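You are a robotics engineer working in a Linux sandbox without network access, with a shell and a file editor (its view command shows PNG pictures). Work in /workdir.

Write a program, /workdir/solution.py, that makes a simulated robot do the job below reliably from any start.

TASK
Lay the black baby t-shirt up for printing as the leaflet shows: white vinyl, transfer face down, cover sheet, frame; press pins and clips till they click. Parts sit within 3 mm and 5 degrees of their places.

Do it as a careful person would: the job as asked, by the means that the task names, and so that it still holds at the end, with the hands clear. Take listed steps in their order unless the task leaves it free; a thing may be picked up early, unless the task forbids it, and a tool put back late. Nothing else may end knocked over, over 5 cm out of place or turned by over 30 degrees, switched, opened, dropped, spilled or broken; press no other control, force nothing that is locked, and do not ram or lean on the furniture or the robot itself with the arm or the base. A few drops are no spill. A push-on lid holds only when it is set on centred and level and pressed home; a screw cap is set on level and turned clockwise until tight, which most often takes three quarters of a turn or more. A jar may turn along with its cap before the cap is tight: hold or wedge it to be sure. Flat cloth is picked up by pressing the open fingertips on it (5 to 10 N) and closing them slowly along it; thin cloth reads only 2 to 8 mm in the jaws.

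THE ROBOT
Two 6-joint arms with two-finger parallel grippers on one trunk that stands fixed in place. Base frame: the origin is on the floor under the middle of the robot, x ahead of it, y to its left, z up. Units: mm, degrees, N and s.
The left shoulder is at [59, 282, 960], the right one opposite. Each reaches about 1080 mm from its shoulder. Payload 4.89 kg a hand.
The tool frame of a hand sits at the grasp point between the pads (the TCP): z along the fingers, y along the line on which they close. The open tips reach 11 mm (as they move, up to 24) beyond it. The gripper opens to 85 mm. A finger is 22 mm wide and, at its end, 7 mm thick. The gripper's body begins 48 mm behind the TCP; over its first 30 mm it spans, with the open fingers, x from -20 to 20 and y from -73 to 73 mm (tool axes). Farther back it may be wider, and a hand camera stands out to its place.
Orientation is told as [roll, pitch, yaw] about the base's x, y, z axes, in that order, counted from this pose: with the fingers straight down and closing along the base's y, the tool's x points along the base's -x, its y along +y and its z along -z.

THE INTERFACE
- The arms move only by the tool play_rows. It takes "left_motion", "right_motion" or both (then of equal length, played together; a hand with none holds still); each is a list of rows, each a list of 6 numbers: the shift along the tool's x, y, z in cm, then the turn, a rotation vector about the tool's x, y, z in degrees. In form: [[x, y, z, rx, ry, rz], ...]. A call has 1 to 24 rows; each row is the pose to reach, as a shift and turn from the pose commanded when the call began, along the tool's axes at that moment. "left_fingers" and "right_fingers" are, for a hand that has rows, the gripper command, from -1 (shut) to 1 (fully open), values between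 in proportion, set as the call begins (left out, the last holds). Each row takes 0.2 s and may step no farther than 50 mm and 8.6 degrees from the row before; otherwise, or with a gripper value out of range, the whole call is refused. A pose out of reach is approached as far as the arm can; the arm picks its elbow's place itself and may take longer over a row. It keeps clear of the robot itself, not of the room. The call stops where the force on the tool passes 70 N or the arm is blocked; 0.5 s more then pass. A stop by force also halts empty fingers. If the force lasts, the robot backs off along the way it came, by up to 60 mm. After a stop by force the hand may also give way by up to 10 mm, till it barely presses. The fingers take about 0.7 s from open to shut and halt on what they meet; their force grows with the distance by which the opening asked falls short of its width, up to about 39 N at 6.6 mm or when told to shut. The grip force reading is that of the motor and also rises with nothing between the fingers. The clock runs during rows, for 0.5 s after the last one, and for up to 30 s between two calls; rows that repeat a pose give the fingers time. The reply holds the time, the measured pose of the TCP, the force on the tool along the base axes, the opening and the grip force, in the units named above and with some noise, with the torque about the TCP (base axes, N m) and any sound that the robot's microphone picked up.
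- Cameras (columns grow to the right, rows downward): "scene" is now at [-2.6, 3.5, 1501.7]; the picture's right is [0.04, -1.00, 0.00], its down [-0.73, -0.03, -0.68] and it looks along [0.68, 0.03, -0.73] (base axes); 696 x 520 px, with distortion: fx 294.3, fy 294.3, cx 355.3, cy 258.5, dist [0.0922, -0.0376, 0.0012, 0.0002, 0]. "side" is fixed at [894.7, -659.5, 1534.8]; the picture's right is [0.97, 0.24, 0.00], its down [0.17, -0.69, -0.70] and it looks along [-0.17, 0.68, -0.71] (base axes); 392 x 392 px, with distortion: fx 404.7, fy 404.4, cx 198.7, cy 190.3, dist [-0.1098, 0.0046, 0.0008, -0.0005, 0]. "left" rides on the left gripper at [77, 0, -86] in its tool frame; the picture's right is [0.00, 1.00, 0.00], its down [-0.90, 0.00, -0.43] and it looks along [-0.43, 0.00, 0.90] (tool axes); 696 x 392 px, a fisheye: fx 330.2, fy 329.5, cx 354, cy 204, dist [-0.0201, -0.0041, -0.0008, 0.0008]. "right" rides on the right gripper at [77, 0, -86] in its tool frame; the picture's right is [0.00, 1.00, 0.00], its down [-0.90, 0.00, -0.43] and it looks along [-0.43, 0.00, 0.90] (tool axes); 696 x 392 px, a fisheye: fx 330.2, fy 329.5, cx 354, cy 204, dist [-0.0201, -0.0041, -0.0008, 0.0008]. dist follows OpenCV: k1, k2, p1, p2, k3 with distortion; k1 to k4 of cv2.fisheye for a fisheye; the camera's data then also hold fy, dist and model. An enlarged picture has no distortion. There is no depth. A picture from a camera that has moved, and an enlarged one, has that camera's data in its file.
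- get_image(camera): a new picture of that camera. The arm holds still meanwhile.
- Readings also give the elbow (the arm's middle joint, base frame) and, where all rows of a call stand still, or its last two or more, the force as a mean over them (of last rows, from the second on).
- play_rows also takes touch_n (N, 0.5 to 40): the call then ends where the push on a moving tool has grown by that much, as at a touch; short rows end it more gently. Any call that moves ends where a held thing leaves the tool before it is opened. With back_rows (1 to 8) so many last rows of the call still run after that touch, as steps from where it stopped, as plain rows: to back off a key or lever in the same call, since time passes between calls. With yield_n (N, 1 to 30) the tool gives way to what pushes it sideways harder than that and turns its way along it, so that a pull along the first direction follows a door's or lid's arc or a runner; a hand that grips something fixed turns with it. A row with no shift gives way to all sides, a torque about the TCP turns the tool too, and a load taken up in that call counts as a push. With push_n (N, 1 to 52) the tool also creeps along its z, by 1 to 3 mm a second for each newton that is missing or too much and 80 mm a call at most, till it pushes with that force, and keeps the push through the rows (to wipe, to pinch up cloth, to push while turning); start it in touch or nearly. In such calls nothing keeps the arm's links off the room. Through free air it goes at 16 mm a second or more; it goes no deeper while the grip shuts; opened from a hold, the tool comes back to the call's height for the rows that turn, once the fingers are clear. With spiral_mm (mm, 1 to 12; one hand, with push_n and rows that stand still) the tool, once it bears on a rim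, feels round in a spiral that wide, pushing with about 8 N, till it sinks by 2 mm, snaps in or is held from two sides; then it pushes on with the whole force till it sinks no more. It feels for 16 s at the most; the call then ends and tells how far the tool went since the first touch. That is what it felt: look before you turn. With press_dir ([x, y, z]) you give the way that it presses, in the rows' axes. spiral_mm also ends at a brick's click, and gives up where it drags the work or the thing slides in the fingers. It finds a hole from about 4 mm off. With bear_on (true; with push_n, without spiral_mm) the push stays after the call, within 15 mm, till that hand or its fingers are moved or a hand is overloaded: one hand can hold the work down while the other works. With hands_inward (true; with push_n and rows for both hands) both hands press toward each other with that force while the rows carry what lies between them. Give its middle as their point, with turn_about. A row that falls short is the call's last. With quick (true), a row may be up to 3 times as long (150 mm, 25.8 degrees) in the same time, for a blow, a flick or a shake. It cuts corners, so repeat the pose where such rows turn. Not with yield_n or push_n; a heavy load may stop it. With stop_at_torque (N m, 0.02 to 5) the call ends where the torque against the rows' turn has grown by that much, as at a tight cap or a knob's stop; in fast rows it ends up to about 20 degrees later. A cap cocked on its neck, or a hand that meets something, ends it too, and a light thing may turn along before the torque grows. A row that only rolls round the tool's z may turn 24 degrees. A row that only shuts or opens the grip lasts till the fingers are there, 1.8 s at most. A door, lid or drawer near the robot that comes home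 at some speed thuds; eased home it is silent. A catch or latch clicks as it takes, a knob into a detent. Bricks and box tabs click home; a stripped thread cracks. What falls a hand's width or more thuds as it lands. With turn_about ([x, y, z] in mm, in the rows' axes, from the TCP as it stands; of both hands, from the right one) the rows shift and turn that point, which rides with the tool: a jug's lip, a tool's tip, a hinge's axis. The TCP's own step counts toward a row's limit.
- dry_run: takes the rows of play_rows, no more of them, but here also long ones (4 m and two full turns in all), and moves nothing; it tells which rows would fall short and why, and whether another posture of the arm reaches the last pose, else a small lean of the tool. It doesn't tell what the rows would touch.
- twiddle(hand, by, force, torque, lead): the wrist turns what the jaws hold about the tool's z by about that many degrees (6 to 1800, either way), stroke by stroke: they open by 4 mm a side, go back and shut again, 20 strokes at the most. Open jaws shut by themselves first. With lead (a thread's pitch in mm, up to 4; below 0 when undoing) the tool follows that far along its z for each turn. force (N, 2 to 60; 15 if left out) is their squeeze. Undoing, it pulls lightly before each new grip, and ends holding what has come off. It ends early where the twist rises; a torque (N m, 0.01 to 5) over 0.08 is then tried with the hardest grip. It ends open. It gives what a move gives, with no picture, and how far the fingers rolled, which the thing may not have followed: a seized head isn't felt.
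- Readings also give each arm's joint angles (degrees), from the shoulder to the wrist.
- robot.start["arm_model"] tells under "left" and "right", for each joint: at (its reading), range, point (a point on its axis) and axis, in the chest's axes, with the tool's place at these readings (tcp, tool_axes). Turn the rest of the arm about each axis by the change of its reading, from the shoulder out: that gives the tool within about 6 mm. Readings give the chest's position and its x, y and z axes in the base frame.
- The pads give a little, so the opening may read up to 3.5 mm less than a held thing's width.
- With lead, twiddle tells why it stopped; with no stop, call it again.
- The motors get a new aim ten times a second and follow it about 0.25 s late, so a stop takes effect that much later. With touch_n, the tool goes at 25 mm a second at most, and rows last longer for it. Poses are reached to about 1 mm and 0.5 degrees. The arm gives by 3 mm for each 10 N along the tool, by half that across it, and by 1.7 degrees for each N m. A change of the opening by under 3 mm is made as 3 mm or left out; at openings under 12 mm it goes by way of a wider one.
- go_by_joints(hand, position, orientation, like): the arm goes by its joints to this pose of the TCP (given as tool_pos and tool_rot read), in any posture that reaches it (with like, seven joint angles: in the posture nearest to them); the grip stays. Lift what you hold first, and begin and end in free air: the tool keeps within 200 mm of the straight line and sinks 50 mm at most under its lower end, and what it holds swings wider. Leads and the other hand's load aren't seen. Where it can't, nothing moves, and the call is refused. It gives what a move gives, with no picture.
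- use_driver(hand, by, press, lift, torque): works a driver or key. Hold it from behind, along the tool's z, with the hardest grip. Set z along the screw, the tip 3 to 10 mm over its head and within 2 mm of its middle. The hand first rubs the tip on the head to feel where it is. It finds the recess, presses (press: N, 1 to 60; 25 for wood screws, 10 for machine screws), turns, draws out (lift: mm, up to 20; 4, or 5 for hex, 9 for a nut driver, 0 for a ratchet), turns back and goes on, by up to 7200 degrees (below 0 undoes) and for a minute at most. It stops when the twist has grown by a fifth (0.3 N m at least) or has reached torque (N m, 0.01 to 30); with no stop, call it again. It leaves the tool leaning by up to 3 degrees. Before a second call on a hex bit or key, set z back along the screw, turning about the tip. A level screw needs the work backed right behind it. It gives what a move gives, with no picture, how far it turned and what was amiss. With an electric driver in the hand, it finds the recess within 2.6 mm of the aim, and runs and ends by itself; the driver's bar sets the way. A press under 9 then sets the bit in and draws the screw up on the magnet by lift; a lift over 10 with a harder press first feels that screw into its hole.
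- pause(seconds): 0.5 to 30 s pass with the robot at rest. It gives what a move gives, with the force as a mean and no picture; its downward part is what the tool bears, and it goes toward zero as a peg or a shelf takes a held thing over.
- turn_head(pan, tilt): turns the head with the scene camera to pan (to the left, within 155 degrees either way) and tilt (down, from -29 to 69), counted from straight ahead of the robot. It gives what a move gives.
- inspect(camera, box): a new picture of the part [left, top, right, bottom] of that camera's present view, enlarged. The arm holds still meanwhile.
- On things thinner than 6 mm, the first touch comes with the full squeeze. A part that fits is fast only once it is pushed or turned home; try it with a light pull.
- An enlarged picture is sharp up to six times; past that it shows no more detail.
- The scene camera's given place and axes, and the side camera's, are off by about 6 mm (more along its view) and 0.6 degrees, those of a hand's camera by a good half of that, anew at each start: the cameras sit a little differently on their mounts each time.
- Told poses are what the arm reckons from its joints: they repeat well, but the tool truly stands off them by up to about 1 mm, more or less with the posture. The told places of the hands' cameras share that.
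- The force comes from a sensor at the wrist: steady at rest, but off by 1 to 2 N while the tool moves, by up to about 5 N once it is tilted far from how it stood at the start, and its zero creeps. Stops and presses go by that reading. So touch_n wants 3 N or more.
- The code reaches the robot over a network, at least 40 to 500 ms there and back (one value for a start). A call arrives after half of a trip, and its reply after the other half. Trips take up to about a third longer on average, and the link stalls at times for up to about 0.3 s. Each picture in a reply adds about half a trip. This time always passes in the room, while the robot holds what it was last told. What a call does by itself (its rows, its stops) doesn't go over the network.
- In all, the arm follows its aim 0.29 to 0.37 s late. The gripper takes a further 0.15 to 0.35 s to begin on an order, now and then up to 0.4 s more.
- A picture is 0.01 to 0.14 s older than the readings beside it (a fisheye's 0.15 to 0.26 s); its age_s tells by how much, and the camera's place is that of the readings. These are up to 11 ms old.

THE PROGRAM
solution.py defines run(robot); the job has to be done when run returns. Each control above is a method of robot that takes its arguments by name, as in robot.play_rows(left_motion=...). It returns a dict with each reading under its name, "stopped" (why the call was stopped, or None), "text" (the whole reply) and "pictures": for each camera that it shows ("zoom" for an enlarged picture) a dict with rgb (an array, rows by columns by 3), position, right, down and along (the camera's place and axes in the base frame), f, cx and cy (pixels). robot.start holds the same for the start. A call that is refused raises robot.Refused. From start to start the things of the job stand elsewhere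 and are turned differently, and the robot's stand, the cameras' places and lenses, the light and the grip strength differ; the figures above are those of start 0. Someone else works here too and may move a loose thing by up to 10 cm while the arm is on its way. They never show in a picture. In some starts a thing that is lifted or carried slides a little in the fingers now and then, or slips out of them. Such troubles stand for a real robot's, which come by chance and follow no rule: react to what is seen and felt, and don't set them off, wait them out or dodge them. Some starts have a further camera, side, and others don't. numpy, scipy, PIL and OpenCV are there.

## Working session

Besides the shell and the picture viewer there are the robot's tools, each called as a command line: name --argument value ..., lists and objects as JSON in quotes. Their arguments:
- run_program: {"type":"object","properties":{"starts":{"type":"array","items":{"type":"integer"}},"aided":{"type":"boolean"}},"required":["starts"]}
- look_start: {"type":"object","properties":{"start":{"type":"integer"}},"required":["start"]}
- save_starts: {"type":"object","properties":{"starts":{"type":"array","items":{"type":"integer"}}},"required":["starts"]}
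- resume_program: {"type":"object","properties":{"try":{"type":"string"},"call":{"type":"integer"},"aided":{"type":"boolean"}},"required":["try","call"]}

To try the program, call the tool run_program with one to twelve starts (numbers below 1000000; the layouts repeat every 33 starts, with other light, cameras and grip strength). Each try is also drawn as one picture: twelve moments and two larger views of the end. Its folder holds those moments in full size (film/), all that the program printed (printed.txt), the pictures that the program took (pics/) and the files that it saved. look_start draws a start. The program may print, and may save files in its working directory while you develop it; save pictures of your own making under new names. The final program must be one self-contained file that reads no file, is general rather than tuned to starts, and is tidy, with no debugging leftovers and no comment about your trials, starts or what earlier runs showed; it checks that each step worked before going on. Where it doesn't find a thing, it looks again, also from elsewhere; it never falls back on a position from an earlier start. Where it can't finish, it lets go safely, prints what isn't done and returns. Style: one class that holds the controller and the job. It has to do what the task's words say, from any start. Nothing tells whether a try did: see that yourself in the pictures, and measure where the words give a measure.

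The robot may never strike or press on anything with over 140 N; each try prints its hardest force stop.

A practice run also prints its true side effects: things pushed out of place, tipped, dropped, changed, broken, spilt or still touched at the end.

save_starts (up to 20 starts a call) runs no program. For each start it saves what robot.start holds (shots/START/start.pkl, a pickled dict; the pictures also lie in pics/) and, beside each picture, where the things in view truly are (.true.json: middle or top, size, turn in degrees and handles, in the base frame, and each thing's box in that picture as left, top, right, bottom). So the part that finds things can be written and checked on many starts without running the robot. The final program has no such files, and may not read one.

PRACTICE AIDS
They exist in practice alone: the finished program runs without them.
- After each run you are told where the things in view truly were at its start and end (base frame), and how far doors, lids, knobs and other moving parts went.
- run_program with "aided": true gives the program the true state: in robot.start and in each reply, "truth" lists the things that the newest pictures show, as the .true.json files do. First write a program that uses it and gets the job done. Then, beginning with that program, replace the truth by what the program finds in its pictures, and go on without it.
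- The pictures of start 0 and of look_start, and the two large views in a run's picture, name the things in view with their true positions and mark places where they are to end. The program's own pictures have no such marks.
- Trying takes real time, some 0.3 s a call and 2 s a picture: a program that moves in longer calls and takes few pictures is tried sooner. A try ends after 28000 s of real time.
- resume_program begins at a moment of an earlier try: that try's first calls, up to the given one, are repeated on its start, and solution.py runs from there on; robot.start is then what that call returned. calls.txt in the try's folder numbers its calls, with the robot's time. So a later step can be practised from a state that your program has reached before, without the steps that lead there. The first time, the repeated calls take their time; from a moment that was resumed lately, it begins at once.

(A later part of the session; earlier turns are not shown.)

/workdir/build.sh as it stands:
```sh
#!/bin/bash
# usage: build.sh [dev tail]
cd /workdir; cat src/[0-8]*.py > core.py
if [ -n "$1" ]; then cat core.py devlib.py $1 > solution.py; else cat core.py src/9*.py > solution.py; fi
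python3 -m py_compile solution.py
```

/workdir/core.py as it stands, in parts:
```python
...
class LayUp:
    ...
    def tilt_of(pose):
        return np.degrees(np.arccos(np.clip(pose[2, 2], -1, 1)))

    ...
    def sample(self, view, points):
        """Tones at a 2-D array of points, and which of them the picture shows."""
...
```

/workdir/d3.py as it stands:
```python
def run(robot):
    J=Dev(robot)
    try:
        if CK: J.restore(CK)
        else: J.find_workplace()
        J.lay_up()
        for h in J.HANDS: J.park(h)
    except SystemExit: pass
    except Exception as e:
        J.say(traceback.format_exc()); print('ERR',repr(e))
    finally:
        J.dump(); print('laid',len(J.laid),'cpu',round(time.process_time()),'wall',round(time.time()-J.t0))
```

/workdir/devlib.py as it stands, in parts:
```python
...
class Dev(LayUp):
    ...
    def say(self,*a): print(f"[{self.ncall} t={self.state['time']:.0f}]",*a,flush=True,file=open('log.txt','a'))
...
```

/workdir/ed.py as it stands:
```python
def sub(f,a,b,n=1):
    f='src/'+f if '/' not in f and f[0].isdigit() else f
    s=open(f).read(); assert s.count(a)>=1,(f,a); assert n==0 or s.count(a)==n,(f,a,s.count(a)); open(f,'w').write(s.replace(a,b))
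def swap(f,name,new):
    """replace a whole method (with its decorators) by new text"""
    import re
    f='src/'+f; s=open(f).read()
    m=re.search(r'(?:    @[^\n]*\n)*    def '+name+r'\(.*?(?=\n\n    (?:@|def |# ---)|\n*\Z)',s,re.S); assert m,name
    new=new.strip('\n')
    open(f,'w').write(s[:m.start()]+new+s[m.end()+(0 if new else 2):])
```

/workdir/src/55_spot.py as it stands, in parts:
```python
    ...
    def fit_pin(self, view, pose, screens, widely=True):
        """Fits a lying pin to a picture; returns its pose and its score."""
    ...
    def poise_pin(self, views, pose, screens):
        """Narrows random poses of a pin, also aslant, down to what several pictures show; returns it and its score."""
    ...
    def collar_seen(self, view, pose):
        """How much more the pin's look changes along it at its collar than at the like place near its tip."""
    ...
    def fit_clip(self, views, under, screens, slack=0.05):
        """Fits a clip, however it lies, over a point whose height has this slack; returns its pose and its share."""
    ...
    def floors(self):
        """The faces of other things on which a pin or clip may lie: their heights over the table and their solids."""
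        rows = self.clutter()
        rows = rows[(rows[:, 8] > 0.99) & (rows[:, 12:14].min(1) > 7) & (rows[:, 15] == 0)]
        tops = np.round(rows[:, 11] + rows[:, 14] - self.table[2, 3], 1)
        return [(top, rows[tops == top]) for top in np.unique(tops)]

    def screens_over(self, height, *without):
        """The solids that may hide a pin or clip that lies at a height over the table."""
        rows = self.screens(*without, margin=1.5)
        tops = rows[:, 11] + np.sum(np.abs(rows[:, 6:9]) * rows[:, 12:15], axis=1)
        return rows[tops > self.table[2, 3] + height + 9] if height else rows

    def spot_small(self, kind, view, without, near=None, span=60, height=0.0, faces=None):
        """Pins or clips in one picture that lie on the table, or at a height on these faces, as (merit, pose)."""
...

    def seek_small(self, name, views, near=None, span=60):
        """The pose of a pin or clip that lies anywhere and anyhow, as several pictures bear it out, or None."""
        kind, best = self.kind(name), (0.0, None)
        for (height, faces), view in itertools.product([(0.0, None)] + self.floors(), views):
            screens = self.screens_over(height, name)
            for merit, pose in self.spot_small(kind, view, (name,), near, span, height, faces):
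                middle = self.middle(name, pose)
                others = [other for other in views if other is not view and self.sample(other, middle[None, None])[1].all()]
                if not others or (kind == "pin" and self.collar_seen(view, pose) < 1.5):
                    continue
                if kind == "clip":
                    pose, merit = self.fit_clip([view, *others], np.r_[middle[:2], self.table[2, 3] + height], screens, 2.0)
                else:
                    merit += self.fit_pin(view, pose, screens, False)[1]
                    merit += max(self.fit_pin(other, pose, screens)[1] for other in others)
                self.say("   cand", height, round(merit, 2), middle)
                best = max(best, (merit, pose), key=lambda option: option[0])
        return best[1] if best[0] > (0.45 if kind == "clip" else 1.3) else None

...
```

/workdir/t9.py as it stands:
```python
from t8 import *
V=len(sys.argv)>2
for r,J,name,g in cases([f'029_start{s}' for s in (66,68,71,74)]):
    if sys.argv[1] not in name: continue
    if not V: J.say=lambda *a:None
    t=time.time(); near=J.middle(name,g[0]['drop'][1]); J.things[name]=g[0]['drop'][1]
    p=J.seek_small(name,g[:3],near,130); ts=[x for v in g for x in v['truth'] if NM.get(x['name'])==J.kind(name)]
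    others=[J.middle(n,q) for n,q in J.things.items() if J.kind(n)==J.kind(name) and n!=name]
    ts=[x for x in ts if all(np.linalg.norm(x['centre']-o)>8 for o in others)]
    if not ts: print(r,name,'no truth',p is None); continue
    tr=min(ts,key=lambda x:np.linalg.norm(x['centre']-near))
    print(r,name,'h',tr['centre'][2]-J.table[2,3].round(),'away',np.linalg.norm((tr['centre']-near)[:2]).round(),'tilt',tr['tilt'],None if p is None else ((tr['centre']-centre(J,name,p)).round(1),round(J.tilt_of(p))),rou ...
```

```bash
cd /workdir; cat > e1.py <<'EOF'
from ed import *
swap('55_spot.py','seek_small','''
    def weigh_pin(self, views, pose, match, screens, on_table):
        """Refines a pin that the first picture suggests; returns its pose and a merit, over 1 if the others bear it out."""
        if self.collar_seen(views[0], pose) < (1.5 if on_table else 1.2):
            return pose, 0.0
        if on_table:
            own = self.fit_pin(views[0], pose, screens, widely=False)[1]
            return pose, (match + own + max(self.fit_pin(view, pose, screens)[1] for view in views[1:])) / 1.3
        poised, score = self.poise_pin(views, pose, screens)
        return poised if abs(self.tilt_of(poised) - self.tilt_of(pose)) > 6 else pose, score / 0.36

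    def seek_small(self, name, views, near=None, span=60):
        """The pose of a pin or clip that lies anywhere and anyhow, as several pictures bear it out, or None."""
        kind, best = self.kind(name), (1.0, None)
        for (height, faces), view in itertools.product([(0.0, None)] + self.floors(), views):
            screens = self.screens_over(height, name)
            for match, pose in self.spot_small(kind, view, (name,), near, span, height, faces):
                middle = self.middle(name, pose)
                others = [other for other in views if other is not view and self.sample(other, middle[None, None])[1].all()]
                if not others:
                    continue
                if kind == "pin":
                    pose, merit = self.weigh_pin([view, *others], pose, match, screens, not height)
                else:
                    pose, share = self.fit_clip([view, *others], np.r_[middle[:2], self.table[2, 3] + height], screens, 2.0)
                    merit = share / 0.45
                self.say("   cand", height, round(merit, 2), middle)
                best = max(best, (merit, pose), key=lambda option: option[0])
        return best[1]
''')
EOF
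python3 e1.py; ./build.sh d3.py; (time python3 t9.py pin) 2>&1 | tail -20; cat t8.py | head -40
```

```text
029_start66 pin 2 h 6.0 away 113.0 tilt 95 (array([0.5, 0.7, 0.2]), 95) 3.6
029_start66 pin 1 h 29.0 away 10.0 tilt 95 (array([-0.4,  0.2,  1.2]), 95) 7.6
029_start68 pin 2 h 28.0 away 13.0 tilt 95 (array([-0.2,  1.9,  0.6]), 95) 9.7
029_start68 pin 1 h 6.0 away 27.0 tilt 95 (array([ 0.7,  0.7, -0.2]), 95) 8.0
029_start71 pin 1 h 28.0 away 11.0 tilt 95 (array([-0.3,  0.2,  0.3]), 95) 8.4
029_start74 pin 1 h 12.0 away 2.0 tilt 95 (array([0.2, 0.2, 1.5]), 95) 12.0
029_start74 pin 2 h 29.0 away 39.0 tilt 95 (array([-0.4,  0.7,  0.8]), 95) 7.1

real	1m1.137s
user	1m1.012s
sys	0m0.651s
from off import *
import sys,time,itertools
NM={'silicone pad':'pad','black baby t-shirt':'shirt','white vinyl sheet':'vinyl','sunrise transfer card':'transfer','brown cover sheet':'cover','hold-down frame':'frame','pin block':'block','register pin':'pin','push clip':'clip'}
def centre(J,name,pose):
    k=J.kind(name)
    if k in J.ROUND: return J.middle(name,pose)
    return J.apply(pose,(0,{'pad':24.5,'shirt':28.5,'frame':0}.get(k,-10),max(t[5] for t in J.FLAT[k]['tabs'])/2))
def cases(runs):
    for r in runs:
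        J,V=load(r,lambda v:'drop' in v); J.say=lambda *a:print('     ',*a); J.show=lambda p:show(p).round()
        for name,g in itertools.groupby([v for v in V if 'drop' in v],key=lambda v:v['drop'][0]):
            g=list(g); J.things=dict(g[0]['things']); yield r,J,name,g
if __name__=='__main__':
  for r,J,name,g in cases([f'030_start{s}' for s in (69,72,75,77)]):
    t=time.time(); near=g[0]['drop'][1][:3,3]; J.things[name]=g[0]['drop'][1]
    p=J.seek_flat(name,g[:3],near); tr=[x for v in g for x in v['truth'] if NM.get(x['name'])==name][0]
    print(r,name,None if p is None else ((tr['centre']-centre(J,name,p)).round(1),tr['tilt'],round(J.tilt_of(p)),tr['yaw'],round(J.yaw_of(p))),round(time.time()-t,1))
```

```bash
cd /workdir; cat src/40_see.py
```

```text
    # ------------------------------------------------------------------ pictures

    def picture(self, hand, points=None):
        """An enlarged picture from a hand's camera that takes in these points, or its whole view."""
        box = [0, 0, 696, 392]
        if points is not None:
            lens = self.lenses[hand]
            rays = self.apply(np.linalg.inv(self.tool(hand) @ self.LENS @ self.lens_error[hand]), points)
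            aside = np.maximum(np.hypot(rays[:, 0], rays[:, 1]), 1e-6)
            pixels = rays[:, :2] * (lens["f"] * np.arctan2(aside, rays[:, 2]) / aside)[:, None]
            pixels += [lens["cx"], lens["cy"]]
            middle = np.clip((pixels.min(0) + pixels.max(0)) / 2, [60, 20], [636, 372])
            half = max(np.abs(pixels - middle).max(), 58)
            wide = min(half, 250)
            middle[0] = np.clip(middle[0], wide, 696 - wide)
            high = min(half, middle[1], 392 - middle[1])
            box = [int(v) for v in (*(middle - [wide, high]), *(middle + [wide, high]))]
        view = self.enlarged(hand, box)
        told = view["told"]
        told[:3, 3] = self.tool(hand)[:3, 3] + told[:3, :3] @ self.LENS[:3, :3].T @ self.LENS[:3, 3]
        view["fingers"] = self.finger_mask(view, self.tool(hand), self.opening(hand))
        return view

    def enlarged(self, camera, box):
        shot = self.robot.inspect(camera=camera, box=box)["pictures"]["zoom"]
        told = self.pose(shot["position"])
        told[:3, :3] = Rotation.from_matrix(np.array([shot["right"], shot["down"], shot["along"]]).T).as_matrix()
        return dict(hand=camera, told=told, f=shot["f"], centre=np.array([shot["cx"], shot["cy"]]),
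                    tones=self.tones(shot["rgb"]), fingers=np.zeros(shot["rgb"].shape[:2], np.uint8))

    @staticmethod
    def tones(rgb):
        logs = np.log(cv2.GaussianBlur(np.asarray(rgb, np.float32), (0, 0), 0.8) + 4)
        return np.dstack([logs[..., 0] - logs[..., 1], logs[..., 2] - logs[..., 1], logs.mean(2)])

    def camera(self, view):
        return view["told"] @ self.lens_error[view["hand"]]

    def project(self, view, points, camera=None):
        """Pixels and depths of points."""
        camera = self.camera(view) if camera is None else camera
        rays = (points - camera[:3, 3]) @ camera[:3, :3]
        depth = np.maximum(rays[..., 2], 1.0)
        return rays[..., :2] / depth[..., None] * view["f"] + view["centre"], depth

    def sample(self, view, points):
        """Tones at a 2-D array of points, and which of them the picture shows."""
        pixels = self.project(view, points)[0].astype(np.float32)
        size = np.array(view["tones"].shape[1::-1])
        inside = np.all((pixels > 2) & (pixels < size - 3), axis=-1)
        pixels = np.clip(pixels, -9, 2000)
        tones = cv2.remap(view["tones"], pixels[..., 0], pixels[..., 1], cv2.INTER_LINEAR)
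        hidden = cv2.remap(view["fingers"], pixels[..., 0], pixels[..., 1], cv2.INTER_NEAREST)
        return tones, inside & (hidden == 0)

    def finger_mask(self, view, tool, opening):
        """Where the hand's own gripper covers the picture."""
        mask = np.zeros(view["tones"].shape[:2], np.uint8)
        balls = self.gripper(opening)
        balls = balls[(balls[:, 0] < 50) & (balls[:, 2] > -100)]
        camera = self.camera(view)
        ring = np.linspace(0, 2 * np.pi, 12, endpoint=False)
        for centre, radius in zip(self.apply(tool, balls[:, :3]), balls[:, 3] + 1.8):
            ray = (centre - camera[:3, 3]) / np.linalg.norm(centre - camera[:3, 3])
            first = np.cross(ray, camera[:3, 0])
            first /= np.linalg.norm(first)
            rim = centre + radius * (np.outer(np.cos(ring), first) + np.outer(np.sin(ring), np.cross(ray, first)))
            cv2.fillConvexPoly(mask, np.clip(self.project(view, rim)[0], -9000, 9000).astype(np.int32), 1)
        return mask

    @staticmethod
    def screened(eye, points, solids):
        """Which points lie behind one of the solids, seen from the eye."""
        solids = np.reshape(solids, (-1, 16))
        turns, half = solids[:, :9].reshape(-1, 3, 3), solids[:, None, 12:15]
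        start = (eye - solids[:, None, 9:12]) @ turns
        way = (points - eye) @ turns + 1e-9
        near, far = (-half - start) / way, (half - start) / way
        enter, leave = np.minimum(near, far).max(2), np.maximum(near, far).min(2)
        return np.any((enter < leave - 0.002) & (enter < 0.99) & (leave > 0), axis=0)

    @staticmethod
    def shadowed(eye, grid, solids):
        """The same for a level grid of points."""
        mask = np.zeros(grid.shape[:2], np.uint8)
        origin, step = grid[0, 0], grid[0, 1, 0] - grid[0, 0, 0]
        for row in solids:
            corners = (list(itertools.product((-1, 1), repeat=3)) * row[12:15]) @ row[:9].reshape(3, 3).T + row[9:12]
            if corners[:, 2].max() > origin[2] - 2 and corners[:, 2].min() < eye[2]:
                drop = eye[2] - np.clip(corners[:, 2:], origin[2], eye[2] - 10)
                cast = eye[:2] + (corners[:, :2] - eye[:2]) * (eye[2] - origin[2]) / drop
                cv2.fillConvexPoly(mask, cv2.convexHull(np.round((cast - origin[:2]) / step).astype(np.int32)), 1)
        return mask > 0

    def plan_view(self, views, middle, half, step, screens=()):
        """The pictures redrawn from above on a level plane: points, tones and what is seen."""
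        xs, ys = (np.arange(-int(h / step), int(h / step) + 1) * step for h in np.broadcast_to(half, 2))
        grid = np.dstack([*np.meshgrid(xs, ys), np.zeros((len(ys), len(xs)))]) + middle
        tones = np.zeros(grid.shape, np.float32)
        best = np.zeros(grid.shape[:2])
        for view in views:
            colours, seen = self.sample(view, grid)
            eye = self.camera(view)[:3, 3]
            seen &= ~self.shadowed(eye, grid, screens)
            worth = seen * view["f"] / np.linalg.norm(grid - eye, axis=2) ** 3
            better = worth > best
            tones[better] = (colours - self.wood_tone(view))[better]
            best = np.maximum(best, worth)
        return grid, tones, best > 0

    def wood_tone(self, view):
        """The table's tone in a picture, which stands for its light and colour cast."""
        if "wood" not in view:
            tones = view["tones"][::6, ::6].reshape(-1, 3)
            known = self.wood.get(view["hand"])
            view["wood"] = (self.commonest(tones, self.WOOD, (0.2, 0.12, 0.08, 0.05)) if known is None
                            else self.commonest(tones, known, (0.1, 0.05, 0.05)))
        return view["wood"]

    @staticmethod
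    def commonest(tones, tone, widths):
        """The commonest tone whose hue lies near a given one."""
        for width in widths:
            near = np.linalg.norm(tones[:, :2] - tone[:2], axis=1) < width
            if near.mean() > 0.03:
                tone = np.r_[np.median(tones[near, :2], axis=0), np.percentile(tones[near, 2], 60)]
        return np.array(tone)

    def coloured(self, tones, *names):
        """Where the nearest of the known colours is one of those named."""
        known = np.array(list(self.COLOURS.values()), np.float32)
        distance = np.sum(((tones[..., None, :] - known) * np.float32([1, 1, 0.35])) ** 2, axis=-1)
        return np.array([self.kind(colour) in names for colour in self.COLOURS])[distance.argmin(-1)]

    def match(self, grid, evidence, patches, yaws):
        """The level pose at which patches (weight, box), drawn in turn, agree best with the evidence."""
        step = grid[0, 1, 0] - grid[0, 0, 0]
        corners = [np.array([(x0, y0), (x1, y0), (x1, y1), (x0, y1)], float) for _, (x0, x1, y0, y1) in patches]
        pad = int(np.linalg.norm(np.vstack(corners), axis=1).max() / step) + 2
        padded = np.pad(evidence.astype(np.float32), pad)
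        best = (-np.inf, None)
        for yaw in yaws:
            stencil = np.zeros((2 * pad + 1, 2 * pad + 1), np.float32)
            turn = self.level(0, 0, 0, yaw)[:2, :2]
            for (weight, _), points in zip(patches, corners):
                cv2.fillConvexPoly(stencil, np.round((points @ turn.T / step + pad) * 16).astype(np.int32),
                                   weight, shift=4)
            _, score, _, (column, row) = cv2.minMaxLoc(cv2.matchTemplate(padded, stencil, cv2.TM_CCORR))
            score /= np.abs(stencil).sum()
            if score > best[0]:
                best = (score, self.level(*grid[row, column], yaw))
        return best

    @staticmethod
    @functools.cache
    def rim(plates, holes, step):
        """Points (x, y, outward x, outward y) on the outline of joined plates and their holes."""
        points = []
        for x0, x1, y0, y1 in plates:
            xs = np.linspace(x0 + 1.2, x1 - 1.2, int((x1 - x0) / step) + 1)
            ys = np.linspace(y0 + 1.2, y1 - 1.2, int((y1 - y0) / step) + 1)
            points += [(x, y, 0, out) for x in xs for y, out in ((y0, -1), (y1, 1))]
            points += [(x, y, out, 0) for y in ys for x, out in ((x0, -1), (x1, 1))]
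        points = [(x, y, nx, ny) for x, y, nx, ny in points
                  if not any(x0 < x + nx < x1 and y0 < y + ny < y1 for x0, x1, y0, y1 in plates)]
        ring = np.linspace(0, 2 * np.pi, 20, endpoint=False)
        points += [(x + r * np.cos(a), y + r * np.sin(a), -np.cos(a), -np.sin(a)) for x, y, r in holes for a in ring]
        return np.array(points, float)

    @classmethod
    def plate_edges(cls, eye, plates, holes, bottom, top, step=2.5):
        """Rows (point, outward, along) on the outline that plates show to an eye."""
        x, y, nx, ny = cls.rim(tuple(plates), tuple(holes), step).T
        facing = (eye[0] - x) * nx + (eye[1] - y) * ny > 0
        return np.c_[x, y, np.where(facing, bottom, top), nx, ny, 0 * x, -ny, nx, 0 * x]

    @classmethod
    def tab_edges(cls, eye, tab):
        """The same for the upright of a tab."""
        x, y, turn, width, gauge, top = tab
        frame = cls.level(x, y, 0, turn)
        own_eye = cls.apply(np.linalg.inv(frame), eye)
        back = -np.sign(own_eye[1]) * gauge / 2
        rows = [(at, back, top, 0, 0, 1, 1, 0, 0) for at in np.arange(1 - width / 2, width / 2, 2)]
        rows += [(s * width / 2, back if s * own_eye[0] > width / 2 else -back, z, s, 0, 0, 0, 0, 1)
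                 for s in (-1, 1) for z in np.arange(7, top, 2)]
        rows = np.array(rows).reshape(-1, 3, 3) @ frame[:3, :3].T
        return rows.reshape(-1, 9) + np.r_[frame[:3, 3], np.zeros(6)]

    @staticmethod
    def turned_edges(eye, profile):
        """The same for a round part with a profile of (height, radius)."""
        up = np.array([0, 0, 1.0])
        sight = eye - up * profile[-1][0] / 2
        sight /= np.linalg.norm(sight)
        side = np.cross(up, sight) / np.hypot(*sight[:2])
        rows = []
        for (z0, r0), (z1, r1) in zip(profile, profile[1:]):
            count = int((z1 - z0) * np.hypot(*sight[:2]))
            for share, s in itertools.product((np.arange(count) + 0.5) / max(count, 1), (-1, 1)):
                along = s * (r1 - r0) * side + (z1 - z0) * up
                rows.append(np.r_[s * (r0 + share * (r1 - r0)) * side + (z0 + share * (z1 - z0)) * up,
                                  s * side, along / np.linalg.norm(along)])
        for (z, radius), end in ((profile[0], -1), (profile[-1], 1)):
            for angle in np.linspace(0.3, np.pi - 0.3, int(2.5 * radius)):
                radial = np.cos(angle) * side - np.sign(end * sight[2]) * np.sin(angle) * np.cross(side, up)
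                along = np.cross(up, radial)
                outward = np.cross(sight, along)
                outward *= np.sign(outward @ (radial + end * up)) / np.linalg.norm(outward)
                rows.append(np.r_[radius * radial + z * up, outward, along])
        return np.array(rows)

    @staticmethod
    def collar_edges(eye, profile):
        """The same for the near half of each step in such a profile."""
        toward = np.arctan2(eye[1], eye[0]) + np.linspace(-1.2, 1.2, 15)
        ring = np.c_[np.cos(toward), np.sin(toward), 0 * toward]
        return np.vstack([np.c_[max(r0, r1) * ring + (0, 0, z0), np.tile((0, 0, np.sign(r0 - r1)), (len(ring), 1)),
                                np.cross((0, 0, 1), ring)]
                          for (z0, r0), (z1, r1) in zip(profile, profile[1:]) if z0 == z1])

    def outline(self, name, eye):
        """The edges by which a thing's pose is measured, seen from an eye in the thing's frame."""
        kind = self.kind(name)
        if kind in self.ROUND:
            return self.turned_edges(eye, self.ROUND[kind])
        if kind == "platen":
            return np.vstack([self.plate_edges(eye, [self.PLATEN], [], -12.0, 0.0, 4.0),
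                              self.plate_edges(eye, [], [(x, y, 4.0) for x, y in self.PIN_HOLES], 0.0, 0.0)])
        if kind == "block":
            return np.vstack([self.plate_edges(eye, [self.BLOCK[:4]], [], *self.BLOCK[4:]),
                              self.plate_edges(eye, [], self.BLOCK_HOLES, self.BLOCK[5], self.BLOCK[5])])
        part = self.FLAT[kind]
        edges = np.vstack([self.plate_edges(eye, part["plates"], part["holes"], 0.0, part["thick"])]
                          + [self.tab_edges(eye, tab) for tab in part["tabs"]])
        if kind == "pad" and self.held and self.held["name"] == name:
            across = self.held["hold"].grip[:3, 1]
            edges[:, :3] -= self.PAD_SQUASH * np.outer((edges[:, :3] - (*part["tabs"][0][:2], 0)) @ across, across)
        return edges

    def trace(self, view, name, pose, window, screens):
        """Seeks each edge point along its normal: own points, pixels found, their normals and strengths."""
        eye = self.camera(view)[:3, 3]
        edges = self.outline(name, self.apply(np.linalg.inv(pose), eye))
        own = edges[:, :3]
        points = self.apply(pose, own)
        outward, along = edges[:, 3:6] @ pose[:3, :3].T, edges[:, 6:] @ pose[:3, :3].T
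        pixel = np.median(np.linalg.norm(points - eye, axis=1)) / view["f"]
        step = max(0.6 * pixel, window / 30)
        offsets = np.arange(-int(window / step) - 3, int(window / step) + 4) * step
        strip = points[:, None] + offsets[None, :, None] * outward[:, None]
        samples = [self.sample(view, strip + side * along[:, None]) for side in (-0.5, 0, 0.5)]
        tones = np.mean([tones for tones, _ in samples], axis=0)
        tones *= [1, 1, 0 if self.kind(name) in self.ROUND else 0.5]
        seen = samples[1][1].all(1) & ~self.screened(eye, points, screens)
        if self.kind(name) in self.FLAT:
            seen &= ~self.screened(eye, points, self.shape(name, pose)[len(self.FLAT[name]["plates"]):])
        slope = np.linalg.norm(tones[:, 3:] + tones[:, 2:-1] - tones[:, 1:-2] - tones[:, :-3], axis=2) / 2
        places = offsets[1:-2] + step / 2
        peak = (slope[:, 1:-1] >= slope[:, :-2]) & (slope[:, 1:-1] >= slope[:, 2:])
        worth = peak * np.sqrt(slope[:, 1:-1]) * np.exp(-0.7 * (places[1:-1] / window) ** 2)
        index, each = worth.argmax(1) + 1, np.arange(len(own))
        before, strength, after = slope[each, index - 1], slope[each, index], slope[each, index + 1]
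        fine = np.clip(0.5 * (after - before) / np.maximum(2 * strength - before - after, 1e-6), -0.5, 0.5)
        found = points + (places[index] + fine * step)[:, None] * outward
        pixels = self.project(view, found)[0]
        tangent = self.project(view, found + along)[0] - pixels
        normals = tangent[:, ::-1] * [1, -1] / np.maximum(np.linalg.norm(tangent, axis=1), 1e-9)[:, None]
        strength = np.clip((strength - 0.02) / 0.04, 0, 1) * peak.any(1)
        return own[seen], pixels[seen], normals[seen], strength[seen]

    def fit(self, views, name, pose, doubt, windows=(5, 3, 1.5, 1), screens=(), axes=None, calibrate=False):
        """Fits a thing's edges to pictures, from a pose with this doubt about each of its six freedoms.

        These are counted in the given axes, else in level ones at the thing's middle. Returns the
        pose and the share of the edges in view that lie where it puts them. With calibrate, the
        error of the camera's mount is fitted too.
        """
        hand = views[0]["hand"]
        doubt = np.r_[doubt, [4, 4, 5, 0.4, 0.4, 0.4] if calibrate else []]
        axes = self.level(*self.middle(name, pose)) if axes is None else axes
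        first, change = np.linalg.inv(axes) @ pose, np.zeros(len(doubt))
        if calibrate:
            change[6:] = self.twist(self.lens_error[hand])
        share = 0.0
        for window in windows:
            traces = [self.trace(view, name, pose, window, screens) for view in views]
            strength = np.concatenate([trace[3] for trace in traces])
            if strength.sum() < 12:
                return pose, 0.0

            def misfit(values):
                placed, errors = axes @ self.pose(values[:3], values[3:6]) @ first, []
                for view, (own, pixels, normals, _) in zip(views, traces):
                    camera = view["told"] @ self.pose(values[6:9], values[9:]) if calibrate else None
                    at, depth = self.project(view, self.apply(placed, own), camera)
                    errors.append(np.sum((at - pixels) * normals, axis=1) * depth / view["f"])
                return np.concatenate(errors)

            errors = misfit(change)
            slopes = np.stack([(misfit(change + 0.01 * unit) - errors) / 0.01 for unit in np.eye(len(doubt))], 1)
            move = np.zeros(len(doubt))
            for scale in np.geomspace(window / 2, max(window / 8, 0.2), 8):
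                weight = strength / (1 + ((errors + slopes @ move) / scale) ** 2) ** 2
                normal = slopes.T @ (slopes * weight[:, None]) + np.diag(doubt ** -2.0)
                move = np.linalg.solve(normal, -slopes.T @ (weight * errors) - change / doubt ** 2)
            change += move
            pose = axes @ self.pose(change[:3], change[3:6]) @ first
            if calibrate:
                self.lens_error[hand] = self.pose(change[6:9], change[9:])
            pixel = max(np.linalg.norm(self.camera(v)[:3, 3] - pose[:3, 3]) / v["f"] for v in views)
            share = float(np.mean((np.abs(misfit(change)) < max(0.5, 0.8 * pixel)) & (strength > 0.3)))
        return pose, share
```

```bash
cd /workdir; cp -r src src_bak4; cat > strip.py <<'EOF'
import glob,ast,re,sys,builtins
text=''.join(open(f).read() for f in sorted(glob.glob('src/[0-9]*.py')))
keep=[l for l in text.split('\n') if not (re.match(r'\s*self\.(say|spy|checkpoint)\(',l) or l.endswith('# dev'))]
out='\n'.join(keep)
assert not re.search(r'self\.(say|spy|checkpoint|show)\b',out)
tree=ast.parse(out)
open(sys.argv[1],'w').write(out)
for f in sorted(glob.glob('src/[0-9]*.py')):
    for i,l in enumerate(open(f).read().split('\n'),1):
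        if len(l)>120 and l in keep: print('long',f,i,len(l),l.strip()[:150])
cls=[n for n in tree.body if isinstance(n,ast.ClassDef)][0]
attrs={n.attr for n in ast.walk(tree) if isinstance(n,ast.Attribute) and isinstance(n.ctx,ast.Load)}|{n.id for n in ast.walk(tree) if isinstance(n,ast.Name) and isinstance(n.ctx,ast.Load)}
defined=set()
for n in cls.body:
    if isinstance(n,(ast.FunctionDef,ast.ClassDef)): defined.add(n.name)
    if isinstance(n,ast.Assign): defined|={t.id for t in ast.walk(n.targets[0]) if isinstance(t,ast.Name)}
defined|={n.attr for n in ast.walk(cls) if isinstance(n,ast.Attribute) and isinstance(n.ctx,ast.Store)}
print('unused members',sorted(defined-attrs-{'__init__'}))
print('undefined members',sorted({n.attr for n in ast.walk(cls) if isinstance(n,ast.Attribute) and isinstance(n.value,ast.Name) and n.value.id in('self','cls')}-defined))
for fn in cls.body:
    if isinstance(fn,ast.FunctionDef):
        st={n.id for n in ast.walk(fn) if isinstance(n,ast.Name) and isinstance(n.ctx,ast.Store)}|{a.arg for n in ast.walk(fn) if isinstance(n,ast.arguments) for a in n.args+n.kwonlyargs+[x for x in (n.vararg,n.kwarg) if x]}|{n.name for n in ast.walk(fn) if isinstance(n,(ast.FunctionDef,ast.ExceptHandler)) and n is not fn and n.name}
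        ld={n.id for n in ast.walk(fn) if isinstance(n,ast.Name) and isinstance(n.ctx,ast.Load)}
        if st-ld-{'_','self','cls'}: print('unused in',fn.name,st-ld-{'_','self','cls'})
        und=ld-st-set(dir(builtins))-{'np','cv2','Rotation','cKDTree','itertools','functools','collections','contextlib','re'}
        if und: print('undefined in',fn.name,und)
print('no doc',[fn.name for fn in cls.body if isinstance(fn,ast.FunctionDef) and not ast.get_docstring(fn)])
print(len(keep),'lines')
EOF
python3 strip.py /tmp/final.py
```

```text
long src/30_move.py 87 125 path = [self.shifted(goal, (1.4 * np.cos(turn), 1.4 * np.sin(turn), height)) for turn, height in zip(turns, heights)]
long src/50_find.py 145 121 ("right", (-60, 166, -150, 150)), ("right", (-60, 166, -349, -60)), ("right", (-300, -20, -349, -20))]
long src/55_spot.py 50 121 fits = [self.fit(views, name, self.raised(guess, -height), [3, 3, 0.5, 0.02, 0.02, 2], (4.5, 3, 2, 1.5), screens)
long src/55_spot.py 66 124 pose, share = max(fits, key=lambda fit: 4 * fit[1] + np.mean([self.tab_seen(name, view, fit[0]) for view in views]))
long src/55_spot.py 74 124 plates, top = ((self.CLOTH[:4],), 7.0) if name == "shirt" else (self.FLAT[name]["plates"], self.FLAT[name]["thick"])
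long src/55_spot.py 204 123 pose, share = self.fit(views, "clip", self.level(*under), [5, 5, slack, 0.02, 0.02, 0.02], (5, 3, 1.5, 1), screens)
long src/55_spot.py 250 121 pose, merit = self.fit_clip([view], self.sighted(view, grid[row, column], self.CLIP_HEIGHT / 2), screens)
long src/55_spot.py 265 122 """The pose of a pin that clearly lies, or a clip that clearly stands, on the bare table near a point, or None."""
long src/55_spot.py 268 122 if self.collar_seen(view, pose) > 1.5 if kind == "pin" else merit > 0.62 and self.posture(name, pose) == kind:
long src/55_spot.py 273 124 """Refines a pin that the first picture suggests; returns its pose and a merit, over 1 if the others bear it out."""
long src/55_spot.py 289 124 others = [other for other in views if other is not view and self.sample(other, middle[None, None])[1].all()]
long src/55_spot.py 295 124 pose, share = self.fit_clip([view, *others], np.r_[middle[:2], self.table[2, 3] + height], screens, 2.0)
long src/55_spot.py 316 123 found = sorted((item for view in views for item in self.spot_small(kind, view, ())), key=lambda item: -item[0])
long src/55_spot.py 331 123 self.things = {**{name: pose for name, pose in before.items() if self.kind(name) not in self.ROUND}, **self.things}
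long src/60_plan.py 44 121 yield (8 + abs(lean) / 4 + abs(aside), tab @ cls.upright_grip(floor, top, flip + 90, lean, aside, width),
long src/60_plan.py 67 122 yield abs(slope) / 5 + abs(station - 9) / 4, cls.lying_grip(station, slope, flip, cls.CLIP_HEIGHT), 26.0, 16.0
long src/60_plan.py 69 123 yield 2 + abs(lean) / 4, cls.upright_grip(0.8, 2 * cls.CLIP_RADIUS, flip, lean, 0, cls.CLIP_HEIGHT), 28.0, 18.0
long src/60_plan.py 145 123 return 8.0 * sum(other == name and failed.hand == hold.hand and np.abs(failed.grip - hold.grip)[:3, :3].max() < 0.3
long src/60_plan.py 192 126 overhang = np.vstack([self.shape("platen", platen)[:1]] + [self.shape(part, self.things[part]) for part in self.laid])
long src/60_plan.py 197 122 others = np.vstack([self.furniture, clutter[self.gaps(np.c_[clutter[:, 9:12], 0 * clutter[:, 0]], overhang) > 0]])
long src/60_plan.py 212 121 return self.holds(name, self.grips(self.posture(name, pose), any_way), pose, clutter, self.lifts(name, out)), out
long src/60_plan.py 220 127 options = [self.lay_with(name, hold, clutter) for hold in (self.varied(holds, 6) if posture == "clip" else holds[:40])]
long src/60_plan.py 327 129 presses = self.holds(name, self.presses(), pose, np.vstack([clutter, self.shape(name, pose)[-1:]]), self.lifts(name)[:3])
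long src/60_plan.py 332 124 moves += [self.Move("drag", press, self.shifted(pose, shift), np.zeros(3)) for press in self.varied(presses, 12)
long src/60_plan.py 373 125 pose = self.things[name] = max(turned, key=lambda pose: len(self.takes(name, pose, self.clutter(name), True)[0]))
long src/60_plan.py 387 124 aside = self.passable(other, self.plan_shift(other, self.things[other], self.clutter(other), swept))
long src/70_skills.py 96 130 fitted = self.fit([view], name, guess, [2, 0.3 + self.held["width"] / 12, 2, 2.5, 4, 1], (7, 4, 2, 1.2, 1), axes=tool)
long src/70_skills.py 109 121 pose, share = self.fit([view], "platen", self.platen[hand], [1, 1, 0.5, 0.02, 0.02, 0.3], (2.5, 1.5, 1), screens)
long src/70_skills.py 237 121 """Measures the held flat part and the platen in one picture; returns the tool pose for a height over a place."""
long src/70_skills.py 240 121 view = self.picture(hand, np.vstack([self.corners(name, pose, 5), self.corners("platen", self.platen[hand], 0)]))
long src/70_skills.py 284 122 return share > 0.45 and np.linalg.norm(error[:2, 3]) < 2.5 and abs(self.yaw_of(error)) < 2.5 and highest < allowed
long src/70_skills.py 287 123 """Presses down ever harder toward a height of the hand, but not on what bears above the rim's; True at a click."""
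long src/70_skills.py 304 121 """Feels for the place of the held pin or clip, which is home at this tool pose, and presses; True at a click."""
long src/70_skills.py 307 126 if not self.line(hand, self.raised(tool, entry + 22)) and not self.feel(hand, self.raised(tool, entry + 3), step=3.0):
long src/70_skills.py 341 123 """Presses with the shut fingertips on a pin or clip that should stand in its place; returns whether it is home."""
long src/70_skills.py 432 125 views.append(self.look(np.vstack([self.corners(name, self.things[name], 8) for name in doubtful]), unlike=views))
long src/70_skills.py 435 132 pose, share = self.fit(views[-1:], name, place, [2, 2, 0.3, 0.02, 0.02, 0.02], (3.5, 2, 1.2, 1), self.screens(name))
unused members []
undefined members []
undefined in look {'HANDS'}
undefined in lying_grip {'PIN_LENGTH'}
no doc ['__init__', 'level', 'apply', 'raised', 'yaw_of', 'tilt_of', 'rod', 'kind', 'opening', 'force', 'note', 'set_fingers', 'line', 'park', 'enlarged', 'tones', 'camera', 'grown', 'clip_grips', 'clicked']
2191 lines
```

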